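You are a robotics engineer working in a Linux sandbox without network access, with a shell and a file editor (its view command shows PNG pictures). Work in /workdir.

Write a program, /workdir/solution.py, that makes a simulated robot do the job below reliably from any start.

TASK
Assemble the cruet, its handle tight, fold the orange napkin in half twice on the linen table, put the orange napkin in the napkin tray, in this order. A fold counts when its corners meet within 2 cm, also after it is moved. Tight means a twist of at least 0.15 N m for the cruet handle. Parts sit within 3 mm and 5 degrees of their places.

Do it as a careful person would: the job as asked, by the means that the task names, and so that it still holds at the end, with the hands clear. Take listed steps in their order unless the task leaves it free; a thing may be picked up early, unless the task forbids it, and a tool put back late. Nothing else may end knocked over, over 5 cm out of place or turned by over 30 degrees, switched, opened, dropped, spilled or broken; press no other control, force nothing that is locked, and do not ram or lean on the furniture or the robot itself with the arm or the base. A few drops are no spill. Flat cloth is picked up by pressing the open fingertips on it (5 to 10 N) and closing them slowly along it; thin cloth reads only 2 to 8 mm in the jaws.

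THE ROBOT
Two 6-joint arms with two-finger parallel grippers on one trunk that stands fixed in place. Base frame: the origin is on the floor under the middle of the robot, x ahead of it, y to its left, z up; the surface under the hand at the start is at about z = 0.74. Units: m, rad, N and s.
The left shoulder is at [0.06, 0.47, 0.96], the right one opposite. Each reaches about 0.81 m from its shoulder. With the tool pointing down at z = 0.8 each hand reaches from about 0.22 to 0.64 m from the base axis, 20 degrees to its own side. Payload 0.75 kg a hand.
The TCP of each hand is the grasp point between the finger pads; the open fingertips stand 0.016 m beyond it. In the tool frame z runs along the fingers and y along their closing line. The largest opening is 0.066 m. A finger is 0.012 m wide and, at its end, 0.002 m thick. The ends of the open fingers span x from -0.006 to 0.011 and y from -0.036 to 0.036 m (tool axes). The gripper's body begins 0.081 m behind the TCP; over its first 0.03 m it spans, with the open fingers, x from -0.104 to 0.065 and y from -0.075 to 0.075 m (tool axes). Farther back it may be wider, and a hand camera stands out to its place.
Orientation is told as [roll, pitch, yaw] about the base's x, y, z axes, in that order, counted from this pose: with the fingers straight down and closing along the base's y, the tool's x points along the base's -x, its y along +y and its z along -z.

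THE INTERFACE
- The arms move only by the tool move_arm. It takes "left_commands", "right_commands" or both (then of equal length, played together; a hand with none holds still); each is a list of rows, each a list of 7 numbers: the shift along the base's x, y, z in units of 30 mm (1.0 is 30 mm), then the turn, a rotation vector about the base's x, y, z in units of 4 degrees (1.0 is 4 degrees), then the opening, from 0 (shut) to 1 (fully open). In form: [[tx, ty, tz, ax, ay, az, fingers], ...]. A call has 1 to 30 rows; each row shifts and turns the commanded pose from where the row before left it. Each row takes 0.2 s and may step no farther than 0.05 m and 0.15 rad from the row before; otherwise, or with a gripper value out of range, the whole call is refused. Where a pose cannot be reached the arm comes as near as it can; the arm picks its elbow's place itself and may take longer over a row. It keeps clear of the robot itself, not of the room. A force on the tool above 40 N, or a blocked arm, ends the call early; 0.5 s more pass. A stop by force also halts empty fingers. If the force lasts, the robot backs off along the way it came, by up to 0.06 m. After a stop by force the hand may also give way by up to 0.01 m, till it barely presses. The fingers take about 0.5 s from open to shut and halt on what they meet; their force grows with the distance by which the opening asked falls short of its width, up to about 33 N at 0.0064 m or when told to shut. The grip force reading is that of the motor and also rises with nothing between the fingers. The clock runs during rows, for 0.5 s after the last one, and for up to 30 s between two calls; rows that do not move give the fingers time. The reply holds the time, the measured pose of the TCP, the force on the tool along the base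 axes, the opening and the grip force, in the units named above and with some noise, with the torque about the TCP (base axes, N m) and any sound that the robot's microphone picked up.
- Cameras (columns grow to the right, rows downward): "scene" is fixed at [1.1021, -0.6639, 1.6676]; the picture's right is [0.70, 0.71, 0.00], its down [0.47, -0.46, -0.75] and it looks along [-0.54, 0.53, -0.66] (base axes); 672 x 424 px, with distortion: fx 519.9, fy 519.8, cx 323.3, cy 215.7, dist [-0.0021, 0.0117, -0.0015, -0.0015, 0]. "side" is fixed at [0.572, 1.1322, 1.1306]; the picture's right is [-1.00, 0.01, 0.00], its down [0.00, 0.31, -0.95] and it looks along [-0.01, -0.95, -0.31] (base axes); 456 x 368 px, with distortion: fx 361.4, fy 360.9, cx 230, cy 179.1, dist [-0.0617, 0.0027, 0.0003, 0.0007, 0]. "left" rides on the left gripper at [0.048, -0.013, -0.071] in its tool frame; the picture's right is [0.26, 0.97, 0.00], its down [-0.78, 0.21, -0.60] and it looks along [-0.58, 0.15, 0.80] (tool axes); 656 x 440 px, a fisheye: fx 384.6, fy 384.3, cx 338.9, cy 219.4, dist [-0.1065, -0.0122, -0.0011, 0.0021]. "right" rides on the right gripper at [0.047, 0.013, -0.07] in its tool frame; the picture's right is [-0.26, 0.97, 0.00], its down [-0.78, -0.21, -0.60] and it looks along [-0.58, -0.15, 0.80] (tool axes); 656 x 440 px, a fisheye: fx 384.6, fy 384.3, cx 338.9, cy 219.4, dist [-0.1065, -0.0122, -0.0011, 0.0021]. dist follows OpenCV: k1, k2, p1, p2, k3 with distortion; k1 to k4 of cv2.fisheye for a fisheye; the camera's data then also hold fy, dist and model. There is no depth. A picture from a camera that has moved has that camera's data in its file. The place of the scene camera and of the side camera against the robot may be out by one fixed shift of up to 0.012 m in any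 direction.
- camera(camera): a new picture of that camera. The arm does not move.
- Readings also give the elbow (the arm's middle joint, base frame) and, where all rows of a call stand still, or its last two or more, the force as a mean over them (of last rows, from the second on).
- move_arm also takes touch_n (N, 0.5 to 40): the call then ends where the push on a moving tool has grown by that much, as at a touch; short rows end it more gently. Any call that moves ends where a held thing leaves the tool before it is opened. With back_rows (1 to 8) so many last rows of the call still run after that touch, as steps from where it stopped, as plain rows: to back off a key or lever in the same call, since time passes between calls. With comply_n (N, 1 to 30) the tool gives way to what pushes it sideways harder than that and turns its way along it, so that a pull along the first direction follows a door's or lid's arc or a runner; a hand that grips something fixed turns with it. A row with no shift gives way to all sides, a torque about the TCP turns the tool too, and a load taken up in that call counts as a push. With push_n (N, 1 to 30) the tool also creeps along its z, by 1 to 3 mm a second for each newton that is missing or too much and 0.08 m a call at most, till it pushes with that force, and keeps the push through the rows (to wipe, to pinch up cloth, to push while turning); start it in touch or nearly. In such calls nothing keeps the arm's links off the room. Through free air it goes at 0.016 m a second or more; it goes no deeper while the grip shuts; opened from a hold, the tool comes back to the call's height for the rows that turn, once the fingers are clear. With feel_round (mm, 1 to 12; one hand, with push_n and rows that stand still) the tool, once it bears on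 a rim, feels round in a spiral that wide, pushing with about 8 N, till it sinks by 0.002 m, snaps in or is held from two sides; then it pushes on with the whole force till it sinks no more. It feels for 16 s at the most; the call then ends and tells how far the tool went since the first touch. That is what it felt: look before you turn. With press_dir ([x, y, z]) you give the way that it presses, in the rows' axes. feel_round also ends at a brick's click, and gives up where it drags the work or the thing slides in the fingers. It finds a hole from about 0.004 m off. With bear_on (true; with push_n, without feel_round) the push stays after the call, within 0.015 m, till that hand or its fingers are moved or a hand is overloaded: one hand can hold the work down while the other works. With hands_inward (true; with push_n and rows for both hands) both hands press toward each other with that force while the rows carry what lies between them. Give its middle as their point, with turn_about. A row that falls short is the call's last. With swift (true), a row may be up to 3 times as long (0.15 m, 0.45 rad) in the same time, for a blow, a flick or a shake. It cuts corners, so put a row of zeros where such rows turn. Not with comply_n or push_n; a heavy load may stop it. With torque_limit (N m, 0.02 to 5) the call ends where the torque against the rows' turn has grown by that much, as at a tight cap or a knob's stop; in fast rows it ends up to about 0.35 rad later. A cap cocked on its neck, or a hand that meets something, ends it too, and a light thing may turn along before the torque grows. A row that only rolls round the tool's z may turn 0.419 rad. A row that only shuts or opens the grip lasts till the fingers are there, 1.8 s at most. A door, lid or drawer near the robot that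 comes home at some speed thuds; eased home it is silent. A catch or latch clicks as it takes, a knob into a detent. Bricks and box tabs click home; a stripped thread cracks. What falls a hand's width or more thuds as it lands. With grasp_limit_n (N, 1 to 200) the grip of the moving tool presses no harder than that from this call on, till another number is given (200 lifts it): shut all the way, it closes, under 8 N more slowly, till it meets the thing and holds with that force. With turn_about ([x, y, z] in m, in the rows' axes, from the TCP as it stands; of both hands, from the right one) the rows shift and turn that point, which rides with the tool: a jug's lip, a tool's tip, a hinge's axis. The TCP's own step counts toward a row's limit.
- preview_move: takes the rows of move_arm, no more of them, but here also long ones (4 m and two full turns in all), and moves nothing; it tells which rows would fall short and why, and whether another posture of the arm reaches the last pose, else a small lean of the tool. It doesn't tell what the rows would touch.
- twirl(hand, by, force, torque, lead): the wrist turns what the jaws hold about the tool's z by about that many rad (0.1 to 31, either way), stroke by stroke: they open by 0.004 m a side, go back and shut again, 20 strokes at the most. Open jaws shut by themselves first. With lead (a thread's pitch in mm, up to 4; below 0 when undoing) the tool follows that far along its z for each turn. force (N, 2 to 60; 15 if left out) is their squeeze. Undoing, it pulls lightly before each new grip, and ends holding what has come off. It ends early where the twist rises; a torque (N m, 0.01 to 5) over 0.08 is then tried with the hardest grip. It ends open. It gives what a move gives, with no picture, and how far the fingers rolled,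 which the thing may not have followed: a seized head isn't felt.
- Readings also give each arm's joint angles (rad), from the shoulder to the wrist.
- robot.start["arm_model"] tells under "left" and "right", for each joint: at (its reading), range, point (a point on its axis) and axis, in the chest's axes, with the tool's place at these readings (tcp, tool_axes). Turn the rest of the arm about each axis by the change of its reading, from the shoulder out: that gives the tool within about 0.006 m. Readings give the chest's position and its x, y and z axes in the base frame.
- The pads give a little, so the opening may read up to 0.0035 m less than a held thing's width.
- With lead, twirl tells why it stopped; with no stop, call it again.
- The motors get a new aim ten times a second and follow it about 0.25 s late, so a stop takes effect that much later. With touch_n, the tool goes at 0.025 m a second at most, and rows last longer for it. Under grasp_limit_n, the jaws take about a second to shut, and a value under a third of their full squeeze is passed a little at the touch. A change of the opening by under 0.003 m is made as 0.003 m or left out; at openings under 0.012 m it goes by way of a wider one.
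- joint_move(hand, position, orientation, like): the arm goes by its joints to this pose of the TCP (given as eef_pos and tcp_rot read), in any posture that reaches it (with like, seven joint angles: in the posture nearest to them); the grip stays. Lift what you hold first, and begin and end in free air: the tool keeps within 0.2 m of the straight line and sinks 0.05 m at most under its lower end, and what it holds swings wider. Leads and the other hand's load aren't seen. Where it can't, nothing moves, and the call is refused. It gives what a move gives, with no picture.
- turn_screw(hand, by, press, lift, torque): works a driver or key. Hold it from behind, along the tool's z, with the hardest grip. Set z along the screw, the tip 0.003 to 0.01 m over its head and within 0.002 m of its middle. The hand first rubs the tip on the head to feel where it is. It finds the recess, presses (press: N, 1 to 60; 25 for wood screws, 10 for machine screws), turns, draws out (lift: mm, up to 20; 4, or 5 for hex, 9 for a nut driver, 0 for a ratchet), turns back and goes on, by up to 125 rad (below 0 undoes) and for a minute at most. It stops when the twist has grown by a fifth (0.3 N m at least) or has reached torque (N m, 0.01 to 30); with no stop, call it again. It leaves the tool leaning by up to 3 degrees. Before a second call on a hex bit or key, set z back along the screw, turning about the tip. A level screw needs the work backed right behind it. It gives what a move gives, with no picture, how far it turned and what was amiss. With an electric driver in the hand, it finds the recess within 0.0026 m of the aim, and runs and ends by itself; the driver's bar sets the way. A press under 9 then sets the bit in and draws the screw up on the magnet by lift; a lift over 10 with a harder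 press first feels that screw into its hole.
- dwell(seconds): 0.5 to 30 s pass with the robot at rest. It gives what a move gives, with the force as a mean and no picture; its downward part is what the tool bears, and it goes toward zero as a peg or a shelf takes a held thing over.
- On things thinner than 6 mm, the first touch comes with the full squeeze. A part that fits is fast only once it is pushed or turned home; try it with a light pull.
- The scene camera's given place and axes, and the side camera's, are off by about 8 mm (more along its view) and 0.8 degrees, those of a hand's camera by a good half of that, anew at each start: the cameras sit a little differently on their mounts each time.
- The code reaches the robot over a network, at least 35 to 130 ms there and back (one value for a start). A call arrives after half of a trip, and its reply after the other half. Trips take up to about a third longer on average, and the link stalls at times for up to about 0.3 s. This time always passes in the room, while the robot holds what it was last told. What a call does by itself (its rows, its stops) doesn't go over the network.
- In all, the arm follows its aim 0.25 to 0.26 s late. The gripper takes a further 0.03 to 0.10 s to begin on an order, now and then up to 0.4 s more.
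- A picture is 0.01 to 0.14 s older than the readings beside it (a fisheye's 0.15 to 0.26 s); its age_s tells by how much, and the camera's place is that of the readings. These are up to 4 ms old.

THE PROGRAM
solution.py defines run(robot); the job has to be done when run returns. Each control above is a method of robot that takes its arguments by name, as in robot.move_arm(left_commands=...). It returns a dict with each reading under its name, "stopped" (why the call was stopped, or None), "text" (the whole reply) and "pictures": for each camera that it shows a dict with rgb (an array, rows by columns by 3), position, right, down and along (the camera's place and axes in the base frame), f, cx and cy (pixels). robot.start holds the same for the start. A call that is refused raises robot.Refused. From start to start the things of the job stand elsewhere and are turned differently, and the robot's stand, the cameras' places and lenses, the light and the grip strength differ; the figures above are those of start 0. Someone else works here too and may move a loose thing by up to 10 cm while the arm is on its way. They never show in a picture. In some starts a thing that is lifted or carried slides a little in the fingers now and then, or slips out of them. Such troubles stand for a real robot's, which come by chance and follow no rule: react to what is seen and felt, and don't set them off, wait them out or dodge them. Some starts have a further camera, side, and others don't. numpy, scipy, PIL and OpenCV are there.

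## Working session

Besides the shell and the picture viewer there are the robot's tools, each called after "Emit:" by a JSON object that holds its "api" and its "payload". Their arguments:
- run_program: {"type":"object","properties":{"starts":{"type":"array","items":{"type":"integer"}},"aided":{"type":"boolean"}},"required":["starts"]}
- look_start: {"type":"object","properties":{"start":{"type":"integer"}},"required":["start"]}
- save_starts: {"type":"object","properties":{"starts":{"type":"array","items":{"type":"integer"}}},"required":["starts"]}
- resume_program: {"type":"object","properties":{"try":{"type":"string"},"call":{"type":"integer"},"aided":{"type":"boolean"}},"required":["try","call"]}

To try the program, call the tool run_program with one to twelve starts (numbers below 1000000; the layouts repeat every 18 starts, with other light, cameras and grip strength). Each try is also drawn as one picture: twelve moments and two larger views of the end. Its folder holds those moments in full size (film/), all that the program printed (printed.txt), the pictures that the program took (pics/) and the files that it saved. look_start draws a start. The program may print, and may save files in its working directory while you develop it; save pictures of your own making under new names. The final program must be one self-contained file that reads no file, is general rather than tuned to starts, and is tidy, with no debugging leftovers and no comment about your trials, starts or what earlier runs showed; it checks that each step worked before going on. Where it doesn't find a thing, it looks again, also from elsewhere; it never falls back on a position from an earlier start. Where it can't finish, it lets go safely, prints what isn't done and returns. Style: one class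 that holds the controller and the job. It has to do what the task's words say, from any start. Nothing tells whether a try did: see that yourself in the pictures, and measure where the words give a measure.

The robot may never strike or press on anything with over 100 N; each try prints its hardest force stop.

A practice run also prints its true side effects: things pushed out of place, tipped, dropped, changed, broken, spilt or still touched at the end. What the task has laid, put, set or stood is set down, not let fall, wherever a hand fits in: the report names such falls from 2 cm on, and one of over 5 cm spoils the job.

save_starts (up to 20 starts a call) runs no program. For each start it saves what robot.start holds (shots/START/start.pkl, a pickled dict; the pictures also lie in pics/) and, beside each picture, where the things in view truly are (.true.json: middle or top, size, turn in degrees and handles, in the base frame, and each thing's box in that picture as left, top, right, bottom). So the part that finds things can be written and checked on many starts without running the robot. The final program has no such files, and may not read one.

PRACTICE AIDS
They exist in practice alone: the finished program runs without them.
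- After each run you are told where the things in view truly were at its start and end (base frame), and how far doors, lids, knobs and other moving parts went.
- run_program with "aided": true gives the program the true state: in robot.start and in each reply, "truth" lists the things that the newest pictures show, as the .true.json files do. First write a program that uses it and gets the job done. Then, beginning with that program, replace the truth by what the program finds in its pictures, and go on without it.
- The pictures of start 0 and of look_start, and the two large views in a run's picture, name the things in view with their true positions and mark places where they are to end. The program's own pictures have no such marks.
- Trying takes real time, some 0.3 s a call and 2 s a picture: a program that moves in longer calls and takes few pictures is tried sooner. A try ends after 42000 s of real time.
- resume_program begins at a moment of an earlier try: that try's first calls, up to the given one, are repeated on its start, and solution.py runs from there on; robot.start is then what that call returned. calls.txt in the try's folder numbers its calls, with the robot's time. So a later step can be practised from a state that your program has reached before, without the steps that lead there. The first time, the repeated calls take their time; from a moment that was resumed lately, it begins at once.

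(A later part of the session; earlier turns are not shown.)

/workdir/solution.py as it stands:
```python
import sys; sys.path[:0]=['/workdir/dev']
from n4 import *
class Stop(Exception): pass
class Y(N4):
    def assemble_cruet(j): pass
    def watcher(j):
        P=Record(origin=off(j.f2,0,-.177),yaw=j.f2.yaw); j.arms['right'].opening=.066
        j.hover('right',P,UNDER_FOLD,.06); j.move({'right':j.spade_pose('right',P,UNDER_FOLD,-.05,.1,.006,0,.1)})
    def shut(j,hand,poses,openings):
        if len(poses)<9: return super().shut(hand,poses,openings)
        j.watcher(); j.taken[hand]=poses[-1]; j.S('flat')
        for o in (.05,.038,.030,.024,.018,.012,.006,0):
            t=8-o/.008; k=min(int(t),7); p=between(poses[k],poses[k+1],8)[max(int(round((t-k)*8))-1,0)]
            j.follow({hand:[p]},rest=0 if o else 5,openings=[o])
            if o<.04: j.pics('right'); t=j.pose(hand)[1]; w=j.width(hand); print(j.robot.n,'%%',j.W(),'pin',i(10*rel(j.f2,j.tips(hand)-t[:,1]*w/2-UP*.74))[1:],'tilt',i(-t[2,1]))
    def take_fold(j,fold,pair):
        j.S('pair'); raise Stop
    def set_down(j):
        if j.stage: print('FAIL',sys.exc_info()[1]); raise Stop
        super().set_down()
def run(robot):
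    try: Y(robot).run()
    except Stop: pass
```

```bash
cd /workdir && ls -la tmp/m.png job.py solution.py && grep -E "%%|@" runs/213_*/out.txt | head -60
```

```text
-rw-r--r-- 1 agent agent   96642 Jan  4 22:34 job.py
-rw-r--r-- 1 agent agent    1154 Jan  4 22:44 solution.py
-rw-r--r-- 1 agent agent 1610051 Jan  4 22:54 tmp/m.png
runs/213_start77/out.txt:[136] @ flat w[661,658] [[-3,4,1],[0,3,1]] 12
runs/213_start77/out.txt:139 %% w[378,658] pin 194,-332,10] tilt 28
runs/213_start77/out.txt:141 %% w[294,658] pin 191,-313,8] tilt 29
runs/213_start77/out.txt:143 %% w[235,658] pin 179,-331,6] tilt 35
runs/213_start77/out.txt:145 %% w[179,658] pin 178,-340,8] tilt 40
runs/213_start77/out.txt:147 %% w[115,658] pin 181,-332,9] tilt 45
runs/213_start77/out.txt:149 %% w[56,658] pin 191,-336,8] tilt 48
runs/213_start77/out.txt:151 %% w[31,658] pin 195,-344,6] tilt 50
runs/213_start77/out.txt:[152] @ shut w[31,658] [[-4,4,1],[-1,4,1]] 17
runs/213_start77/out.txt:[155] @ lift w[31,658] [[-6,0,1],[-3,0,1]] 70
runs/213_start77/out.txt:[165] @ pair w[31,20] [[4,7,37],[12,6,32]] 70
runs/213_start80/out.txt:[133] @ flat w[656,660] [[4,5,1],[8,2,1]] 9
runs/213_start80/out.txt:136 %% w[376,660] pin 174,-284,13] tilt 24
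runs/213_start80/out.txt:138 %% w[296,660] pin 165,-282,13] tilt 27
runs/213_start80/out.txt:140 %% w[240,660] pin 161,-294,14] tilt 32
runs/213_start80/out.txt:142 %% w[174,660] pin 154,-306,13] tilt 38
runs/213_start80/out.txt:144 %% w[108,660] pin 179,-313,14] tilt 46
runs/213_start80/out.txt:146 %% w[60,660] pin 189,-295,14] tilt 46
runs/213_start80/out.txt:148 %% w[25,660] pin 180,-294,13] tilt 48
runs/213_start80/out.txt:[149] @ shut w[25,660] [[-4,12,1],[2,7,1]] 19
runs/213_start80/out.txt:[152] @ lift w[21,660] [[-7,9,1],[2,-1,1]] 71
runs/213_start80/out.txt:[164] @ pair w[21,21] [[-2,7,27],[20,-9,30]] 71
runs/213_start81/out.txt:[141] @ flat w[658,660] [[2,-3,1],[4,-2,1]] 13
runs/213_start81/out.txt:144 %% w[381,660] pin 168,-320,15] tilt 25
runs/213_start81/out.txt:146 %% w[306,660] pin 144,-353,15] tilt 33
runs/213_start81/out.txt:148 %% w[243,660] pin 153,-367,16] tilt 33
runs/213_start81/out.txt:150 %% w[180,660] pin 168,-362,17] tilt 41
runs/213_start81/out.txt:152 %% w[100,660] pin 144,-352,16] tilt 43
runs/213_start81/out.txt:154 %% w[54,660] pin 151,-342,15] tilt 46
runs/213_start81/out.txt:156 %% w[20,660] pin 161,-353,17] tilt 48
runs/213_start81/out.txt:[157] @ shut w[20,660] [[-6,0,1],[-1,-1,1]] 17
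runs/213_start81/out.txt:[160] @ lift w[20,660] [[-4,-6,1],[1,-6,1]] 69
runs/213_start81/out.txt:[170] @ pair w[20,20] [[5,1,35],[13,2,31]] 69
runs/213_start82/out.txt:[131] @ flat w[659,659] [[8,-2,2],[7,-3,1]] 7
runs/213_start82/out.txt:134 %% w[374,659] pin 182,-311,-5] tilt 26
runs/213_start82/out.txt:136 %% w[302,659] pin 175,-374,-5] tilt 34
runs/213_start82/out.txt:138 %% w[238,659] pin 176,-357,-5] tilt 36
runs/213_start82/out.txt:140 %% w[174,659] pin 171,-353,-4] tilt 40
runs/213_start82/out.txt:142 %% w[117,659] pin 170,-357,-4] tilt 43
runs/213_start82/out.txt:144 %% w[61,659] pin 175,-341,-3] tilt 50
runs/213_start82/out.txt:146 %% w[35,659] pin 177,-357,-2] tilt 54
runs/213_start82/out.txt:[147] @ shut w[35,659] [[6,-3,2],[7,-4,1]] 17
runs/213_start82/out.txt:[150] @ lift w[34,659] [[3,-4,1],[3,-3,1]] 73
runs/213_start82/out.txt:[160] @ pair w[34,19] [[8,4,31],[10,4,29]] 72
runs/213_start85/out.txt:[136] @ flat w[659,659] [[2,1,2],[2,4,1]] 5
runs/213_start85/out.txt:139 %% w[378,659] pin 172,-294,22] tilt 23
runs/213_start85/out.txt:141 %% w[296,659] pin 169,-298,22] tilt 29
runs/213_start85/out.txt:143 %% w[234,659] pin 170,-303,21] tilt 33
runs/213_start85/out.txt:145 %% w[172,659] pin 176,-325,20] tilt 40
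runs/213_start85/out.txt:147 %% w[121,659] pin 177,-317,21] tilt 42
runs/213_start85/out.txt:149 %% w[70,659] pin 184,-327,21] tilt 47
runs/213_start85/out.txt:151 %% w[43,659] pin 173,-345,22] tilt 49
runs/213_start85/out.txt:[152] @ shut w[43,659] [[2,1,2],[2,3,1]] 18
runs/213_start85/out.txt:[155] @ lift w[43,659] [[-1,2,2],[0,5,1]] 82
runs/213_start85/out.txt:[167] @ pair w[43,35] [[30,-2,35],[29,2,29]] 81
runs/213_start88/out.txt:[137] @ flat w[655,658] [[-1,3,2],[1,4,1]] 6
runs/213_start88/out.txt:140 %% w[380,658] pin 181,-291,13] tilt 25
runs/213_start88/out.txt:142 %% w[299,658] pin 160,-337,16] tilt 30
runs/213_start88/out.txt:144 %% w[237,658] pin 171,-343,16] tilt 34
runs/213_start88/out.txt:146 %% w[179,658] pin 172,-356,13] tilt 41
```

```bash
cd /workdir && cat src/70_napkin.py
```

```text
    # ---- Taking hold of cloth ----

    def press(self, hand, pose):
        """Go down from a pose until the fingertips press with about 7 N; returns the place that they are kept from."""
        self.settle(hand, pose, TIPS, 0.0015)
        level, depth = self.tips(hand)[2], 0.012
        for _ in range(4):
            self.lower(hand, depth, step=0.004)
            level -= depth
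            depth = 0.0045 - (self.tips(hand)[2] - level)
            if depth < 0.0008:
                break
        return at_height(self.tips(hand), level)

    def outward(self, hand, place):
        return bearing(heading(place - self.arms[hand].true.points[0]))

    def shut(self, hand, poses, openings):
        """Shut the fingers slowly on the napkin while the hand goes through poses."""
        self.taken[hand] = poses[-1]
        if self.follow({hand: poses}, rest=5, openings=openings):
            self.set_opening([hand], 0, rows=6)
            self.reset_aim(hand)

    def pinch(self, hand, poses, openings, give=0.0):
        """Press the fingertips down from the first pose and shut them slowly, along the others."""
        (place, tool), self.arms[hand].opening = poses[0], openings[0]
        self.move({hand: (place + 0.06 * UP, tool)})
        self.check_unmoved([hand])
        self.move({hand: (place + 0.005 * UP, tool)}, step=0.02)
        shift = self.press(hand, poses[0]) - place - tool @ TIPS + give - 0.003 * self.outward(hand, place)
        self.shut(hand, [(place + shift, tool) for place, tool in poses], openings)
        self.check_hold([hand])

    def nip(self, hand, spot, yaw):
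        """Pinch up a pleat that runs along yaw."""
        self.pinch(hand, [self.tips_at(hand, spot + 0.009 * UP, pointing_down(yaw))] * 7, np.linspace(0.044, 0, 7))

    def scoop(self, hand, spot, yaw, tilts):
        """Take up an edge on the left of yaw: one finger rests on a spot while the other sweeps the edge up to it."""
        openings = np.linspace(0.064, 0, 9)
        poses = [self.tips_at(hand, off(Record(origin=spot, yaw=yaw), 0, opening / 2, 0.01),
                              turn(-tilt * bearing(yaw)) @ pointing_down(yaw))
                 for opening, tilt in zip(openings, np.linspace(*tilts, 9))]
        self.pinch(hand, poses, openings, 0.003 * bearing(yaw - np.pi / 2))

    def spade_pose(self, hand, corner, style, ahead, aside, height=0.006, progress=1.0, swivel=0.0):
        """The pose with one finger slanting above the other, the lower one's tip ahead and inboard of a corner."""
        side, (slant, roll) = SIDE[hand], [np.interp(progress, (0, 1), angles) for angles in (style.slants, style.rolls)]
        tool = pitched(hand, corner.yaw - side * (slant + swivel), style.pitch - swivel / 8, 0.0, style.spin - side * roll)
        tips = off(corner, ahead, -side * aside, height) + (style.opening / 2 + 0.002) * upper_side(tool)
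        return tips - tool @ TIPS, tool

    def slip_under(self, hand, corner, style, entry):
        """Slip the lower finger under a raised edge, so far from its corner, and slide it to where it is to grip."""
        self.arms[hand].opening = style.opening
        goals = [{hand: self.spade_pose(hand, corner, style, *point)} for point in (
            (-0.02, entry - 0.008, 0.035, 0), (-0.022, entry, style.height, 0), (0.018, entry, style.height, 0),
            (0.018, max(entry - 0.04, style.grip[1]), 0.006, 0.67), style.grip)]
        self.move(*goals[:2])
        self.move(*goals[2:], step=0.01)

    def margin(self, hand, corner, style):
        """How far the cloth reaches outward from the lower finger; somewhat too far if its edge is out of sight."""
        (ahead, aside), outward = style.grip, np.arange(0, 0.045, 0.001)
        line = np.array([[off(corner, ahead + 0.01, SIDE[hand] * (out - aside), 0.007) for out in outward]])
        votes = cloth_votes(self.look(hand), line)[0]
        return outward[votes > 0].max(initial=0 if (votes < 0).any() else aside + 0.009)

    def grip_corner(self, hand, corner, style):
        """Shift along the edge that lies on the lower finger until its corner is where it should be, and grip."""
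        for _ in range(5):
            excess = self.margin(hand, corner, style) - style.grip[1]
            shift = 0.0 if -0.0125 < excess < 0.0055 else excess
            if shift:
                corner.origin = off(corner, 0, SIDE[hand] * shift)
                self.move({hand: self.spade_pose(hand, corner, style, *style.grip)}, step=0.005)
            if shift <= 0:
                break
        self.grips[hand] = Record(margin=style.grip[1] + excess - shift, spin=style.spin)
        self.shut_on_lower_finger(hand, corner, style)

    def shut_on_lower_finger(self, hand, corner, style):
        place, tool = self.spade_pose(hand, corner, style, *style.grip, swivel=style.swivel)
        if style.swivel:
            self.move({hand: (place, tool)}, step=0.01)
        openings = np.linspace(style.opening, 0, 7)
        self.shut(hand, [(place + (opening - style.opening) / 2 * upper_side(tool), tool) for opening in openings], openings)

    def hover(self, hand, corner, style, height):
        spot = off(corner, 0, SIDE[hand] * (height - 0.05), height)
        self.move({hand: self.holding(hand, spot, pitched(hand, corner.yaw, 0.15, style.lean, style.spin))}, step=0.035)

    def find_corner(self, hand, corner, style):
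        """The place of a corner, seen from close above."""
        side, self.arms[hand].opening = SIDE[hand], OPENING
        self.hover(hand, corner, style, 0.06)
        seen = fit_edges([self.look(hand)], corner, [(0.06, 0), (0, 0), (0, -0.04 * side)][::side], 0.05, 0.5)
        if not seen:
            raise Missed("a corner of the napkin is not where it should be")
        return seen.origin

    def take_corner(self, hand, corner, style, raised_points):
        """Grip a corner flat, by way of the point of its hem that the other hand raises for each try."""
        for closeness, raised in zip((1.0, 0.85), raised_points):
            place = self.find_corner(hand, corner, style)
            corner = Record(origin=place, yaw=heading(raised - place) + SIDE[hand] * np.pi / 2)
            self.check_hold(set(HANDS) - {hand})
            self.slip_under(hand, corner, style, norm((raised - place)[:2]) - closeness * style.gap)
            self.grip_corner(hand, corner, style)
            if self.holds_cloth(hand):
                return corner
            self.lift_off([hand])
        raise Missed("a corner of the napkin could not be gripped")

    def holding(self, hand, spot, tool, way=None):
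        """The pose with the fingertips at a spot, leaning that way, or from the shoulder, as far as it takes to reach."""
        axis = np.cross(self.outward(hand, spot) if way is None else way, UP)
        poses = [(spot - leaning @ TIPS, leaning) for leaning in (turn(lean * axis) @ tool for lean in np.arange(0, 1.1, 0.03))]
        return next((pose for pose in poses if self.reaches(hand, pose)), poses[-1])

    def holds_cloth(self, hand):
        return 0.0008 < self.width(hand) < 0.014

    def check_hold(self, hands):
        if not all(map(self.holds_cloth, hands)):
            raise Missed("the napkin is not in the fingers")

    def drop_flaps(self, poses, way, width):
        """Open the hands with the fingers on the cloth's side at rest, so that the held corners fall flat that way."""
        openings = np.linspace(0, width, 5)
        paths = {}
        for hand, (place, tool) in poses.items():
            aside = at_height(tool[:, 1] * np.sign(tool[:, 1] @ way), abs(tool[2, 1]))
            paths[hand] = [self.holding(hand, place + tool @ TIPS + opening / 2 * aside, tool) for opening in openings]
        self.follow(paths, rest=3, openings=openings)
        self.lift_off(poses, 0.004 * way)

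    def lift_off(self, hands, shift=0.0):
        self.move(*[{hand: self.holding(hand, self.tips(hand) + shift + rise * UP, self.pose(hand)[1]) for hand in hands}
                    for rise in (0.005, 0.08)], step=0.015)

    def let_go(self, hands):
        self.set_opening(hands, 0.06)
        self.lift_off(hands)

    def set_down(self):
        """Take what the hands hold of the napkin back to where they took it, let it go and draw the hands out."""
        poses = {hand: (place + 0.025 * UP, tool) for hand, (place, tool) in self.taken.items()
                 if self.arms[hand].opening == 0 and self.holds_cloth(hand)}
        for hand in set(HANDS) - set(poses):
            self.draw_out(hand)
        if poses:
            self.move(poses, step=0.015)
            self.set_opening(poses, 0.055)
        for hand in poses:
            self.draw_out(hand)

    def draw_out(self, hand):
        self.lift_off([hand], -0.045 * at_height(self.pose(hand)[1][:, 2], 0))

    # ---- Folding the napkin ----

    def slide_napkin(self, hem):
        """Draw the open napkin by its leading half until its near hem lies where both hands can slip under it."""
        def at(hand, frame, height):
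            spot = off(frame, 0.255 if shift[0] > -0.015 else 0.06, 0.135 * SIDE[hand], height)
            return self.tips_at(hand, spot, pointing_down(heading(self.outward(hand, spot))))

        shift, spin = OPEN_HEM.origin - hem.origin, OPEN_HEM.yaw - hem.yaw
        self.set_opening(HANDS, 0.015, rows=1)
        self.move({hand: at(hand, hem, 0.07) for hand in HANDS})
        self.check_unmoved(HANDS)
        self.move({hand: at(hand, hem, 0.02) for hand in HANDS})
        frames = [Record(origin=hem.origin + t * shift, yaw=hem.yaw + t * spin) for t in np.linspace(0, 1, 20)]
        levels = {hand: self.press(hand, at(hand, hem, 0.01))[2] - TABLE_Z for hand in HANDS}
        self.follow({hand: [at(hand, frame, levels[hand]) for frame in frames] for hand in HANDS}, push_n=4)
        self.lift_off(HANDS)

    def take_hem(self, hem):
        """Take the near hem by its corners: each hand in turn raises it for the other."""
        self.nip("left", off(hem, 0.012), hem.yaw)
        tool = turn(-0.65 * bearing(hem.yaw)) @ pointing_down(hem.yaw - 0.25)
        self.move({"left": self.holding("left", off(hem, 0.02, 0, 0.06), tool)}, step=0.015)
        corner = Record(origin=off(hem, -0.015, -0.135), yaw=hem.yaw - 0.1)
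        self.take_corner("right", corner, UNDER_PLEAT, repeat(off(hem, 0.008)))
        self.let_go(["left"])
        corner = Record(origin=off(hem, -0.035, 0.12), yaw=hem.yaw + 0.14)
        self.hover("left", corner, UNDER_CORNER, 0.1)
        self.take_corner("left", corner, UNDER_CORNER, self.raise_corner(hem))

    def raise_corner(self, hem):
        """Hold the right corner up so that the hem hangs taut from it, farther out each time."""
        for aside in (0.147, 0.175):
            spot = off(hem, 0.04, self.grips["right"].margin - aside, 0.16)
            self.move({"right": self.holding("right", spot, pitched("right", 0.3, -0.1, 0.3))})
            yield spot - 0.022 * bearing(hem.yaw)

    def off_centre(self):
        """How far left of the held hem's middle the middle between the hands is."""
        return (self.grips["right"].margin - self.grips["left"].margin) / 2

    def hem_poses(self, hem, ahead, height, pitch=0.0, lean=0.28):
        """Poses that hold the hem by its corners, ahead of the line on which it is to lie."""
        return {hand: self.holding(hand, off(hem, ahead, self.off_centre() + SIDE[hand] * self.span / 2, height),
                                   pitched(hand, hem.yaw, pitch, lean, grip.spin), bearing(hem.yaw) if pitch < 0 else None)
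                for hand, grip in self.grips.items()}

    def lower_hem(self, hem, by_corners=True):
        """The hem that lies on the table under the hands, found by its corners or else by its line alone."""
        views = [self.look(camera) for camera in ("scene", *HANDS)]
        if by_corners:
            return fit_edges(views, hem, [(0.04, HALF), (0, HALF), (0, -HALF), (0.04, -HALF)], 0.03, 0.12) or hem
        line = fit_edges(views, hem, [(0, HALF - 0.02), (0, 0.02 - HALF)], 0.03, 0.08) or hem
        return Record(origin=off(hem, (line.origin - hem.origin) @ bearing(line.yaw)), yaw=line.yaw)

    def stretch(self, hem, length, *point):
        """Part the hands until the edge between them holds them back."""
        for self.span in length - sum(grip.margin for grip in self.grips.values()) + np.arange(-0.012, 0.05, 0.007):
            self.move(self.hem_poses(hem, *point), step=0.018, rest=2)
            lag = self.span - norm(self.tips("left") - self.tips("right"))
            if lag > 0.005:
                break
        self.span -= lag - 0.002
        self.check_hold(HANDS)

    def hang(self):
        """Lift the napkin over the place where it is to lie."""
        self.stretch(OPEN_HEM, 2 * HALF, 0.05, 0.13)
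        self.move(self.hem_poses(OPEN_HEM, 0.09, 0.35), self.hem_poses(FOLDED_HEM, -0.02, 0.35), step=0.02, rest=10)

    def lay_leg(self, hem, leg):
        """Lead the held hem along a leg that is aimed at the lower hem; returns the last poses."""
        aim = Record(origin=off(hem, *HEM_AIM[:2]), yaw=hem.yaw + HEM_AIM[2])
        path = [self.hem_poses(aim, *point) for point in leg]
        self.move(*path, step=0.012)
        self.check_hold(HANDS)
        return path[-1]

    def lay_folded(self):
        """Lay the lower half of the hanging napkin down and bring the upper half back, anew if that drags it along."""
        hem = Record(origin=off(FOLDED_HEM, 0.003, -0.008), yaw=FOLDED_HEM.yaw + 0.015)
        self.lay_leg(hem, LAYING_OUT)
        hem = self.lower_hem(hem, by_corners=False)
        for leg in (LAYING_BACK, LAYING_ANEW, LAYING_ANEW):
            self.lay_leg(hem, leg)
            before = self.lower_hem(hem)
            poses = self.lay_leg(before, LAYING_DOWN)
            limit = Record(origin=off(before, -0.014), yaw=before.yaw)
            hem = self.lower_hem(limit)
            if all((off(hem, 0, left) - limit.origin) @ bearing(limit.yaw) > -0.001 for left in (-HALF, HALF)):
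                break
        self.drop_flaps(poses, -bearing(before.yaw), 0.04)

    def take_pair(self, fold, pair):
        """The left hand scoops up the fold and raises the strip's end for the right to grip its two open corners."""
        fold.origin = self.find_corner("left", fold, UNDER_PAIR)
        self.scoop("left", off(fold, 0.017, -0.034), fold.yaw, next(self.bites))
        top, tool = off(fold, 0.023, -0.05, 0.058), turn(-0.8 * bearing(fold.yaw)) @ pointing_down(fold.yaw)
        self.move({"left": self.holding("left", top, tool)}, step=0.015)
        self.check_lifted("left", off(fold, 0.012, -0.04), off(fold, 0.012, -0.075))
        pair.origin = self.take_corner("right", pair, UNDER_FOLD, repeat(top - 0.02 * bearing(fold.yaw))).origin

    def take_fold(self, fold, pair):
        """The left hand lets the fold go and grips its corner flat, by way of the hem that the right now raises."""
        tool = pitched("right", pair.yaw + UNDER_FOLD.slants[1] + UNDER_FOLD.swivel, 0.7, 0.0, -0.1)
        poses = {"left": self.holding("left", off(fold, 0.015, -0.055, 0.04), self.pose("left")[1])}
        self.move({"right": self.holding("right", off(pair, *UNDER_FOLD.grip, 0.02), tool), **poses}, step=0.01)
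        self.drop_flaps(poses, bearing(fold.yaw + np.pi / 2), 0.05)
        fold = Record(origin=off(fold, -0.015, -0.01), yaw=fold.yaw)
        self.hover("left", fold, UNDER_PAIR, 0.08)
        self.move({"right": self.holding("right", off(pair, 0.024, 0.046, 0.06), tool)}, step=0.01)
        self.check_lifted("right", off(pair, 0.025, 0.015), off(pair, 0.025, 0.045))
        self.take_corner("left", fold, UNDER_PAIR, repeat(off(pair, 0.004, 0.046)))

    def far_end(self, end, radius):
        """The strip's end that lies on the table, found by its two free corners."""
        half = STRIP / 2
        views, pair = [self.look(camera) for camera in ("scene", *HANDS)], Record(origin=off(end, 0, -half), yaw=end.yaw)
        pair = fit_edges(views, pair, [(-0.08, 0), (0, 0), (0, 0.16)], radius, 4 * radius) or pair
        return Record(origin=off(pair, END_AIM[0], END_AIM[1] - self.span / 2), yaw=pair.yaw + 0.01)

    def flip_end(self):
        """Draw the strip within reach by its near end and turn that end over onto the far one."""
        end = FAR_END
        self.stretch(end, STRIP, -0.17, 0.09, 0.2, 0.42)
        if self.span > STRIP - 0.022:
            raise Missed("the napkin's layers have parted")
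        for leg, radius in zip(FLIPPING, (0.0, 0.07, 0.03)):
            self.check_hold(HANDS)
            end = self.far_end(end, radius) if radius else end
            self.move(*[self.hem_poses(end, *point, 0.42) for point in leg], step=0.012)
        self.drop_flaps(self.hem_poses(end, *FLIPPING[-1][-1], 0.42), bearing(end.yaw), 0.04)

    def near_hem(self):
        napkin = self.find_napkin(SPREAD)
        return Record(origin=napkin.corners[:2].mean(0), yaw=heading(napkin.corners[0] - napkin.corners[1]) - np.pi / 2)

    def first_fold(self):
        hem = self.near_hem()
        for slack in (0.015, 0.03):
            if norm(hem.origin - OPEN_HEM.origin) > slack or abs(hem.yaw - OPEN_HEM.yaw) > 3.5 * slack:
                self.slide_napkin(hem)
                hem = self.near_hem()
        self.take_hem(hem)
        self.hang()
        self.lay_folded()
        self.find_napkin(HALVED)

    def second_fold(self):
        strip = self.find_napkin(HALVED)
        fold, pair = [Record(origin=corner, yaw=strip.yaw) for corner in strip.corners[:2]]
        self.take_pair(fold, pair)
        self.take_fold(fold, pair)
        self.flip_end()
        self.find_napkin(QUARTERED)

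    # ---- Putting the napkin away ----

    def take_side(self, square):
        """Grip all layers flat at the middle of the first fold, which the right hand raises by the second."""
        spine = Record(origin=square.corners[0], yaw=square.yaw)
        side = Record(origin=off(spine, HALF), yaw=spine.yaw - np.pi / 2)
        self.scoop("right", off(spine, 0.045, -0.028), spine.yaw + np.pi / 2, (0.04, 0.08))
        self.move({"right": self.holding("right", off(spine, 0.04, -0.035, 0.055), pitched("right", spine.yaw, 0.55, 0.4))}, step=0.01)
        self.move({"left": self.spade_pose("left", side, UNDER_SIDE, -0.08, 0.06, 0.12)}, step=0.035)
        self.slip_under("left", side, UNDER_SIDE, 0.105)
        self.move({"right": self.holding("right", off(spine, 0.04, -0.035, 0.02), pitched("right", spine.yaw, 0.55, 0.4))}, step=0.01)
        self.shut_on_lower_finger("left", side, UNDER_SIDE)
        self.check_hold(["left"])
        self.drop_flaps({"right": self.pose("right")}, -bearing(spine.yaw), 0.05)
        self.move({"right": self.holding("right", off(spine, 0, -0.25, 0.22), pointing_down(0.9))}, step=0.04)
        return side

    def lay_in_tray(self, side, tray):
        """Draw the folded napkin over the tray's rim and lay it down on the floor of the tray."""
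        def at(spot, yaw, pitch):
            return {"left": self.holding("left", spot, pitched("left", yaw, pitch, 0.0, UNDER_SIDE.spin))}

        path = [at(off(tray, ahead, 0, height), tray.yaw - np.pi, pitch) for ahead, height, pitch in CARRYING]
        self.move(at(self.tips("left") + 0.03 * UP, side.yaw, 0.7), *path, step=0.012)
        self.drop_flaps(path[-1], bearing(tray.yaw), 0.03)

    def put_away(self):
        tray = self.find_tray()
        side = self.take_side(self.find_napkin(QUARTERED))
        again = square_rim([self.look("scene")], tray.origin)
        if again and again.merit > SURE and norm(again.origin - tray.origin) > 0.025:
            tray = again
        self.lay_in_tray(side, tray)
        inside = (self.find_napkin(QUARTERED).points - tray.origin) @ turn(UP * tray.yaw)[:, :2]
        if np.mean(np.abs(inside).max(1) < RIM / 2) < 0.95:
            raise Unfinished("the napkin is not within the tray's rim")
```

View /workdir/tmp/m.png

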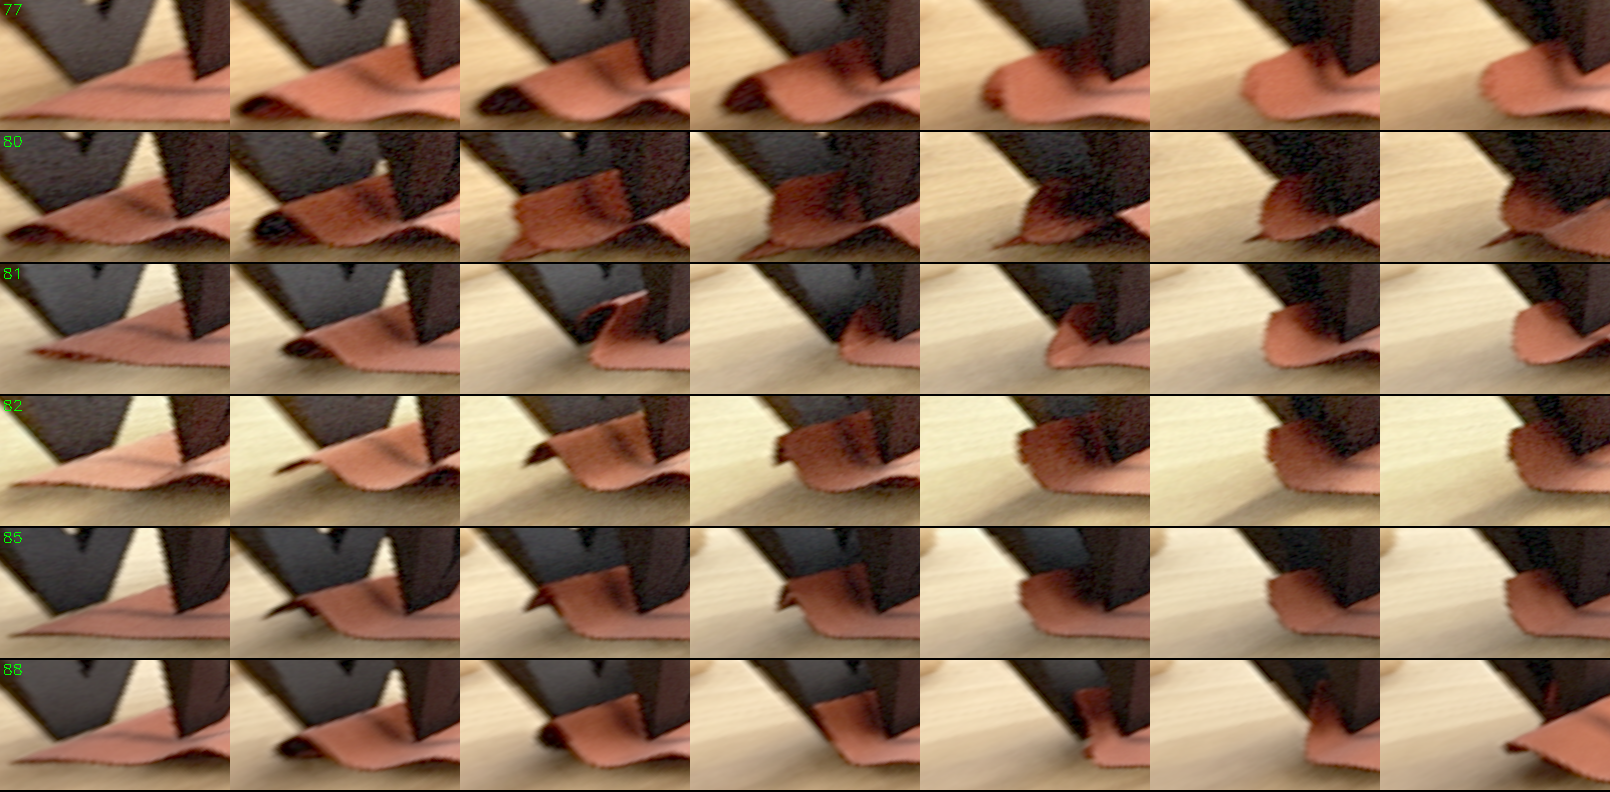

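```bash
cd /workdir && cat src/10_head.py src/80_run.py; cat tmp/x7.py tmp/sm.py; cat tmp/x4.py
```

```text
"""Assemble the cruet, fold the orange napkin twice and lay it in the napkin tray."""
import re
from itertools import cycle, repeat
from types import SimpleNamespace as Record

import cv2
import numpy as np
from scipy.optimize import least_squares
from scipy.spatial.transform import Rotation

HANDS = ("left", "right")
UP = np.array([0.0, 0.0, 1.0])
UPRIGHT = np.eye(3)
FINGERS_DOWN = np.diag([-1.0, 1.0, -1.0])
JOINTS = [0, 1, 3, 4, 5, 6]           # the readings that belong to real joints
OPENING = 0.066
TIP = 0.016                           # fingertips beyond the TCP
TIPS = np.array([0.0033, 0, TIP])     # their middle, in the tool frame
TABLE_Z = 0.74
TRAY_Z = TABLE_Z + 0.004              # floor of the cruet tray
CLOTH_Z = TABLE_Z + 0.001
SIDE = {"left": 1, "right": -1}

# A joint rests off its aim by its sag and its friction; both grow with gravity's lever (m).
SAG = np.array([0.0, 0.026, 0.018, 0.063, 0.040, 0.0])
FRICTION = np.array([0.0045, 0.001, 0.0, 0.0033, 0.0024, 0.0057])
FRICTION_BY_LEVER = np.array([0.0, 0.0154, 0.028, 0.058, 0.018, 0.0])

# How far an arm may be from its model (joints, shift, base tilt, turn of its camera), and the scene camera.
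ARM_DOUBT = np.r_[np.radians([1.2, 0.5, 0.5, 3, 3, 3]), [0.004] * 3, np.radians([0.3, 0.3, 0.4, 0.4, 0.4])]
SCENE_DOUBT = np.r_[[0.01] * 3, [0.012] * 3]

# How far a thing's place (3) and turn (3) may be from where it is expected.
ROUGH = [0.02, 0.02, 0.01, 0.06, 0.06, 0.2]
STANDING = [0.01, 0.01, 0.0015, 0.002, 0.002, 0.1]
FALLEN = [0.01, 0.01, 0.001, 0.015, 0.015, 0.2]
GRIPPED = [0.005, 0.001, 0.005, 0.004, 0.04, 0.001]

# Merits of a match between a shape and a picture.
LIKELY, SURE = 0.45, 0.6
NO_MATCH = Record(merit=0.0)

# Straight edges of a finger's silhouette and two convex blocks that cover it:
# tool frame, y counted outward from the pad.
FINGER_EDGES = np.array([[(15.48, 17.39, -20), (8.2, 1.69, 16)],
                         [(7.5, 0.07, 15.86), (-1, 0.07, 15.86)],
                         [(-1.62, 0.07, 15.86), (-15.74, 3.94, -25)]]) / 1000
FINGER_BLOCKS = np.array([
    [(8.5, 0, 16), (-2, 0, 16), (8.5, 2, 16), (-2, 2, 16),
     (20, 5, -42), (20, 28, -42), (-22, 5, -42), (-22, 28, -42)],
    [(-22, 5, -42), (-22, 30, -42), (28, 6, -45), (28, 32, -45),
     (28, 7, -64), (28, 32, -64), (-32, 8, -70), (-32, 45, -70)]]) / 1000


def turned_shape(solids, circles, rims=()):
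    """A thing made of upright tubes (x, y, inner r, outer r, z0, z1) with circular edges (x, y, r, z)."""
    return Record(solids=np.array(solids) / 1000, circles=np.array([*rims, *circles]) / 1000, rims=len(rims))


def cruet_part(colour, seat, height, grip_z, waist, shape, profile):
    """seat: its place on the stand; grip_z, waist: the heights at which it is gripped standing and fallen over;
    shape, profile: its edges from above and from the side."""
    return Record(colour=colour, seat=np.array(seat), height=height, grip_z=grip_z, waist=waist,
                  shape=shape, profile=profile, radius=shape.solids[0, 3])


def pot(colour, x, y, r):
    body, shoulder, cap = (0, 0, 0, r, 0, 46), (0, 0, 0, 0.9 * r, 47, 50.5), (0, 0, 0, 0.8 * r, 52, 58)
    cap_edges = [(0, 0, 0.8 * r, 58), (0, 0, 0.8 * r, 52)]
    return cruet_part(colour, (x, y, 0.012), 0.062, 0.02, 0.025,
                      turned_shape([body, cap], cap_edges + [(0, 0, r, 46), (0, 0, r, 1.3)]),
                      turned_shape([body, shoulder, cap], cap_edges + [(0, 0, r, 0.8)]))


COLUMN = turned_shape([(0, 0, 0, 10.3, 0, 55)], [(0, 0, 10.3, 55), (0, 0, 3.1, 55), (0, 0, 10.3, 0)])
HANDLE = turned_shape([(0, 0, 0, 12.5, 20, 35.7), (0, 0, 0, 11, 0, 10.5), (0, 0, 0, 9, 36, 39)],
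                      [(0, 0, 12.5, 35.7), (0, 0, 12.5, 20), (0, 0, 11, 10.5), (0, 0, 11, 0)])
HANDLE_PROFILE = turned_shape([(0, 0, 0, 12.7, 21.5, 36), (0, 0, 0, 10.8, 0, 12.3), (0, 0, 0, 4.5, 12.3, 19)],
                              [(0, 0, 12.7, 36), (0, 0, 12.7, 21.5), (0, 0, 10.8, 12.3), (0, 0, 10.8, 0)])
PARTS = {"column": cruet_part("brown", (0, 0, 0.012), 0.055, 0.02, 0.028, COLUMN, COLUMN),
         "handle": cruet_part("gold", (0, 0, 0.067), 0.041, 0.007, 0.026, HANDLE, HANDLE_PROFILE),
         "mustard": pot("gold", -0.0333, -0.0333, 23.9), "oregano": pot("green", -0.0333, 0.0333, 18.4),
         "pepper": pot("black", 0.0333, 0.0333, 20.9), "salt": pot("white", 0.0333, -0.0333, 16)}
POTS = ("mustard", "oregano", "pepper", "salt")
RINGS = [(*PARTS[name].seat[:2] * 1000, PARTS[name].radius * 1000 + 4) for name in POTS]
RING_Z = 0.024
ROD_Z = 0.078
THREAD_Z = 0.070
CLEAR_Z = TRAY_Z + ROD_Z + 0.013      # above all of the cruet but its fitted handle
STAND_RADIUS = 0.0764
STAND = turned_shape(
    [(0, 0, 0, 76.4, 9, 12), (0, 0, 0, 2.8, 12, 76)] + [(x, y, r - 3.5, r, 12, 24) for x, y, r in RINGS],
    [(0, 0, 76.4, 12.3)] + [(x, y, r - inset, z) for x, y, r in RINGS for inset, z in ((3.5, 24), (0, 12.3), (3.5, 12))],
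    [(x, y, r, 24) for x, y, r in RINGS])
BRASS = np.array([0.3, 0.7, -0.8])    # colour weights under which a ring's rim stands out

# Where a fallen part is stood up again: on the open table, with the hand tipping square to the arm.
RIGHTING = Record(origin=np.array([0.42, -0.06, CLOTH_Z]), yaw=-0.72, lean=0.87)

# Strokes that screw the handle on; for the last one the pads, which hold best, lie on its knob.
RUN_DOWN = Record(angle=4.0, step=0.135, grip_z=0.01, push=0.003, torque=0.06)
NIP_UP = Record(angle=0.6, step=0.03, grip_z=0.022, push=0.007, torque=0.22)
TIGHT = 0.15

HALF = 0.177                          # of the napkin's side
RIM, RIM_Z = 0.23, TABLE_Z + 0.03     # the napkin tray's rim

# Where the arms reach well: the middle of the open napkin's near hem and of the folded one's, each facing
# into the cloth, and the point to which the strip's end is drawn before it is turned over.
OPEN_HEM = Record(origin=np.array([0.352, -0.01, CLOTH_Z]), yaw=0.0)
FOLDED_HEM = Record(origin=np.array([0.456, -0.1, CLOTH_Z]), yaw=0.94)
FAR_END = Record(origin=np.array([0.48, -0.05, CLOTH_Z]), yaw=-0.25)
STRIP = 0.168

# How the napkin lies after no, one and two folds.
SPREAD = Record(name="open", size=(2 * HALF, 2 * HALF), yaw=OPEN_HEM.yaw)
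HALVED = Record(name="folded in half", size=(2 * HALF, HALF), yaw=FOLDED_HEM.yaw - np.pi / 2)
QUARTERED = Record(name="folded twice", size=(HALF, HALF), yaw=FAR_END.yaw)

# Cloth gives as it is laid, so a held hem is aimed this far off the lower one (ahead, left, turn), and a held end
# with its left fingers this far off the lower end's open corners.
HEM_AIM = (-0.003, 0.0, -0.013)
END_AIM = (0.008, 0.146)


def under(slants, rolls, gap=0.03, opening=0.06, height=0.005, grip=(0.025, 0.024), swivel=0.0, lean=0.0,
          pitch=0.78, spin=0.0):
    """A way to slip the lower finger under a raised hem.

    slants, rolls: of the hand against the hem, as it enters and as it grips; gap: from the raised point;
    height: of the lower finger's tip; grip: how far from the corner's two edges; swivel: further slant for the grip;
    lean: of the hand as it looks for the corner; pitch, spin: of the tool."""
    return Record(**locals())


UNDER_PLEAT = under((0.65, 0.25), (0.5, 0.0), opening=0.055)
UNDER_CORNER = under((0.78, 0.3), (0.6, 0.0), gap=0.074, opening=OPENING, height=0.007)
UNDER_FOLD = under((0.7, 0.5), (0.8, 0.0), gap=0.008, height=0.007, grip=(0.022, 0.024), swivel=0.65)
UNDER_PAIR = under((0.79, 0.79), (0.55, 0.55), grip=(0.022, 0.024), lean=0.35, pitch=0.7, spin=np.pi)
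UNDER_SIDE = under((0.28, 0.0), (0.35, 0.0), opening=0.055, grip=(0.028, 0.085), spin=np.pi)

# Tilts of the open and the shut hand with which the first fold is scooped up, in turn until both layers come.
BITES = ((0.01, 0.05), (0.035, 0.08), (-0.015, 0.025))

# Paths of the fingertips (ahead, height, pitch and the left hand's roll), with a look before each new leg.
LAYING_OUT = ((-0.02, 0.342), (0.06, 0.292), (0.16, 0.19, 0.1))
LAYING_BACK = ((0.175, 0.128, 0.2), (0.125, 0.09, 0.5), (0.065, 0.035, 0.4, 0.1))
LAYING_ANEW = ((0.1, 0.085, 0.4), (0.165, 0.16, 0.15), (0.165, 0.135, 0.2), (0.12, 0.1, 0.5), (0.065, 0.043, 0.4, 0.1))
LAYING_DOWN = ((0.029, 0.012, 0.15),)
FLIPPING = (((-0.205, 0.17, -0.15),),
            ((-0.168, 0.158, -0.35), (-0.1, 0.092, -0.5), (-0.07, 0.06, -0.5)),
            ((-0.038, 0.022, -0.55), (-0.024, 0.006, -0.55)))
CARRYING = ((-0.17, 0.085, 0.7), (-0.06, 0.08, 0.7), (0.02, 0.05, 0.6), (0.05, 0.014, 0.3))


class Unfinished(Exception):
    """A step that could not be done."""


class Missed(Unfinished):
    """A try at the napkin that failed and may be made again."""


    # ---- The whole job ----

    def persist(self, step):
        """Do a step, beginning anew when the napkin was missed."""
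        for attempts_left in (3, 2, 1, 0):
            try:
                return step()
            except Missed:
                if not attempts_left:
                    raise
                self.set_down()

    def run(self):
        steps = [("looking round", self.survey), ("assembling the cruet", self.assemble_cruet),
                 ("the napkin's first fold", self.first_fold), ("its second fold", self.second_fold),
                 ("putting it in the napkin tray", self.put_away)]
        try:
            while steps:
                self.persist(steps[0][1])
                steps.pop(0)
            print("The cruet is assembled and the folded napkin lies in its tray.")
        except (Unfinished, self.robot.Refused) as trouble:
            print(f"Stopped because {trouble}. Not done: {', '.join(name for name, _ in steps)}.")
            self.set_down()
        self.stand_back()


def run(robot):
    Job(robot).run()
import sys; sys.path[:0]=['/workdir/dev']
from n4 import *
class Stop(Exception): pass
class Y(N4):
    def assemble_cruet(j): pass
    def watcher(j):
        P=Record(origin=off(j.f2,0,-.177),yaw=j.f2.yaw); j.arms['right'].opening=.066
        j.hover('right',P,UNDER_FOLD,.06); j.move({'right':j.spade_pose('right',P,UNDER_FOLD,-.05,.1,.006,0,.1)})
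    def shut(j,hand,poses,openings):
        if len(poses)<9: return super().shut(hand,poses,openings)
        j.watcher(); j.taken[hand]=poses[-1]; j.S('flat')
        for o in (.05,.038,.030,.024,.018,.012,.006,0):
            t=8-o/.008; k=min(int(t),7); p=between(poses[k],poses[k+1],8)[max(int(round((t-k)*8))-1,0)]
            j.follow({hand:[p]},rest=0 if o else 5,openings=[o])
            if o<.04: j.pics('right'); t=j.pose(hand)[1]; w=j.width(hand); print(j.robot.n,'%%',j.W(),'pin',i(10*rel(j.f2,j.tips(hand)-t[:,1]*w/2-UP*.74))[1:],'tilt',i(-t[2,1]))
    def take_fold(j,fold,pair):
        j.S('pair'); raise Stop
    def set_down(j):
        if j.stage: print('FAIL',sys.exc_info()[1]); raise Stop
        super().set_down()
def run(robot):
    try: Y(robot).run()
    except Stop: pass
"""slow-motion montage: rectified onto the plane of the strip's end. usage: sm.py runs"""
import sys; sys.path[:0]=['/workdir/dev','/workdir']
from vw import *
import re,job
rows=[]
for r in sys.argv[1:]:
  for d in sorted(glob.glob(f'/workdir/runs/{r}*')):
    T=open(d+'/out.txt').read(); N=[int(n) for n in re.findall(r'(\d+) %%',T)]; ims=[]
    if not N: continue
    j=job_of(d[14:]+'/fold1'); V=views_of(j,d[14:],N)
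    c=np.array(eval(re.findall(r'found (\S+) size \S+ yaw (\S+)',T)[-1][0]))[0]/1e3; yaw=float(re.findall(r'found \S+ size \S+ yaw (\S+)',T)[-1]); f=Record(origin=np.array([*c,CLOTH_Z]),yaw=yaw)
    Y,Z=np.meshgrid(np.linspace(.008,-.056,230),np.linspace(.03,-.006,130)); P=f.origin+Y[...,None]*bearing(yaw+np.pi/2)+Z[...,None]*UP
    for v,n in zip(V,N):
        px=project(v,P.reshape(-1,3)).reshape(*Y.shape,2).astype(np.float32)
        im=cv2.remap(cv2.imread(glob.glob(d+'/pics/*_right.png')[0]) if 0 else np.ascontiguousarray(v.rgb[...,::-1]).astype(np.float32),px[...,0],px[...,1],cv2.INTER_CUBIC)
        im=(255*np.clip(im/im.max(),0,1)**.55).astype(np.uint8); ims.append(im)
    cv2.putText(ims[0],d[-2:],(2,14),0,.5,(0,255,0)); rows.append(np.hstack(ims))
W=max(r.shape[1] for r in rows); cv2.imwrite('/workdir/tmp/m.png',np.vstack([np.pad(r,((0,2),(0,W-r.shape[1]),(0,0))) for r in rows]))
import sys; sys.path[:0]=['/workdir/dev']
from n4 import *
class Stop(Exception): pass
class Y(N4):
    def assemble_cruet(j): pass
    def scoop(j,hand,spot,yaw,tilts):
        super().scoop(hand,spot+.005*bearing(yaw+np.pi/2),yaw,tilts)
        j.lower(hand,-.004,step=.001); print(f'[{j.robot.n}] eased',j.W(),j.reading['left_grasp_force'],j.reading['left_wrist_force'][2],i(j.tips(hand)[2]-.74))
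    def take_fold(j,fold,pair):
        j.args=fold,pair; j.save('pair'); C=j.T()[0]; print('PAIR',i((C[0]-C[3])@turn(UP*fold.yaw)),j.W()); raise Stop
    def set_down(j):
        if j.stage: print('FAIL',sys.exc_info()[1]); j.pics('left','right'); raise Stop
        super().set_down()
def run(robot):
    try: Y(robot).run()
    except Stop: pass
```

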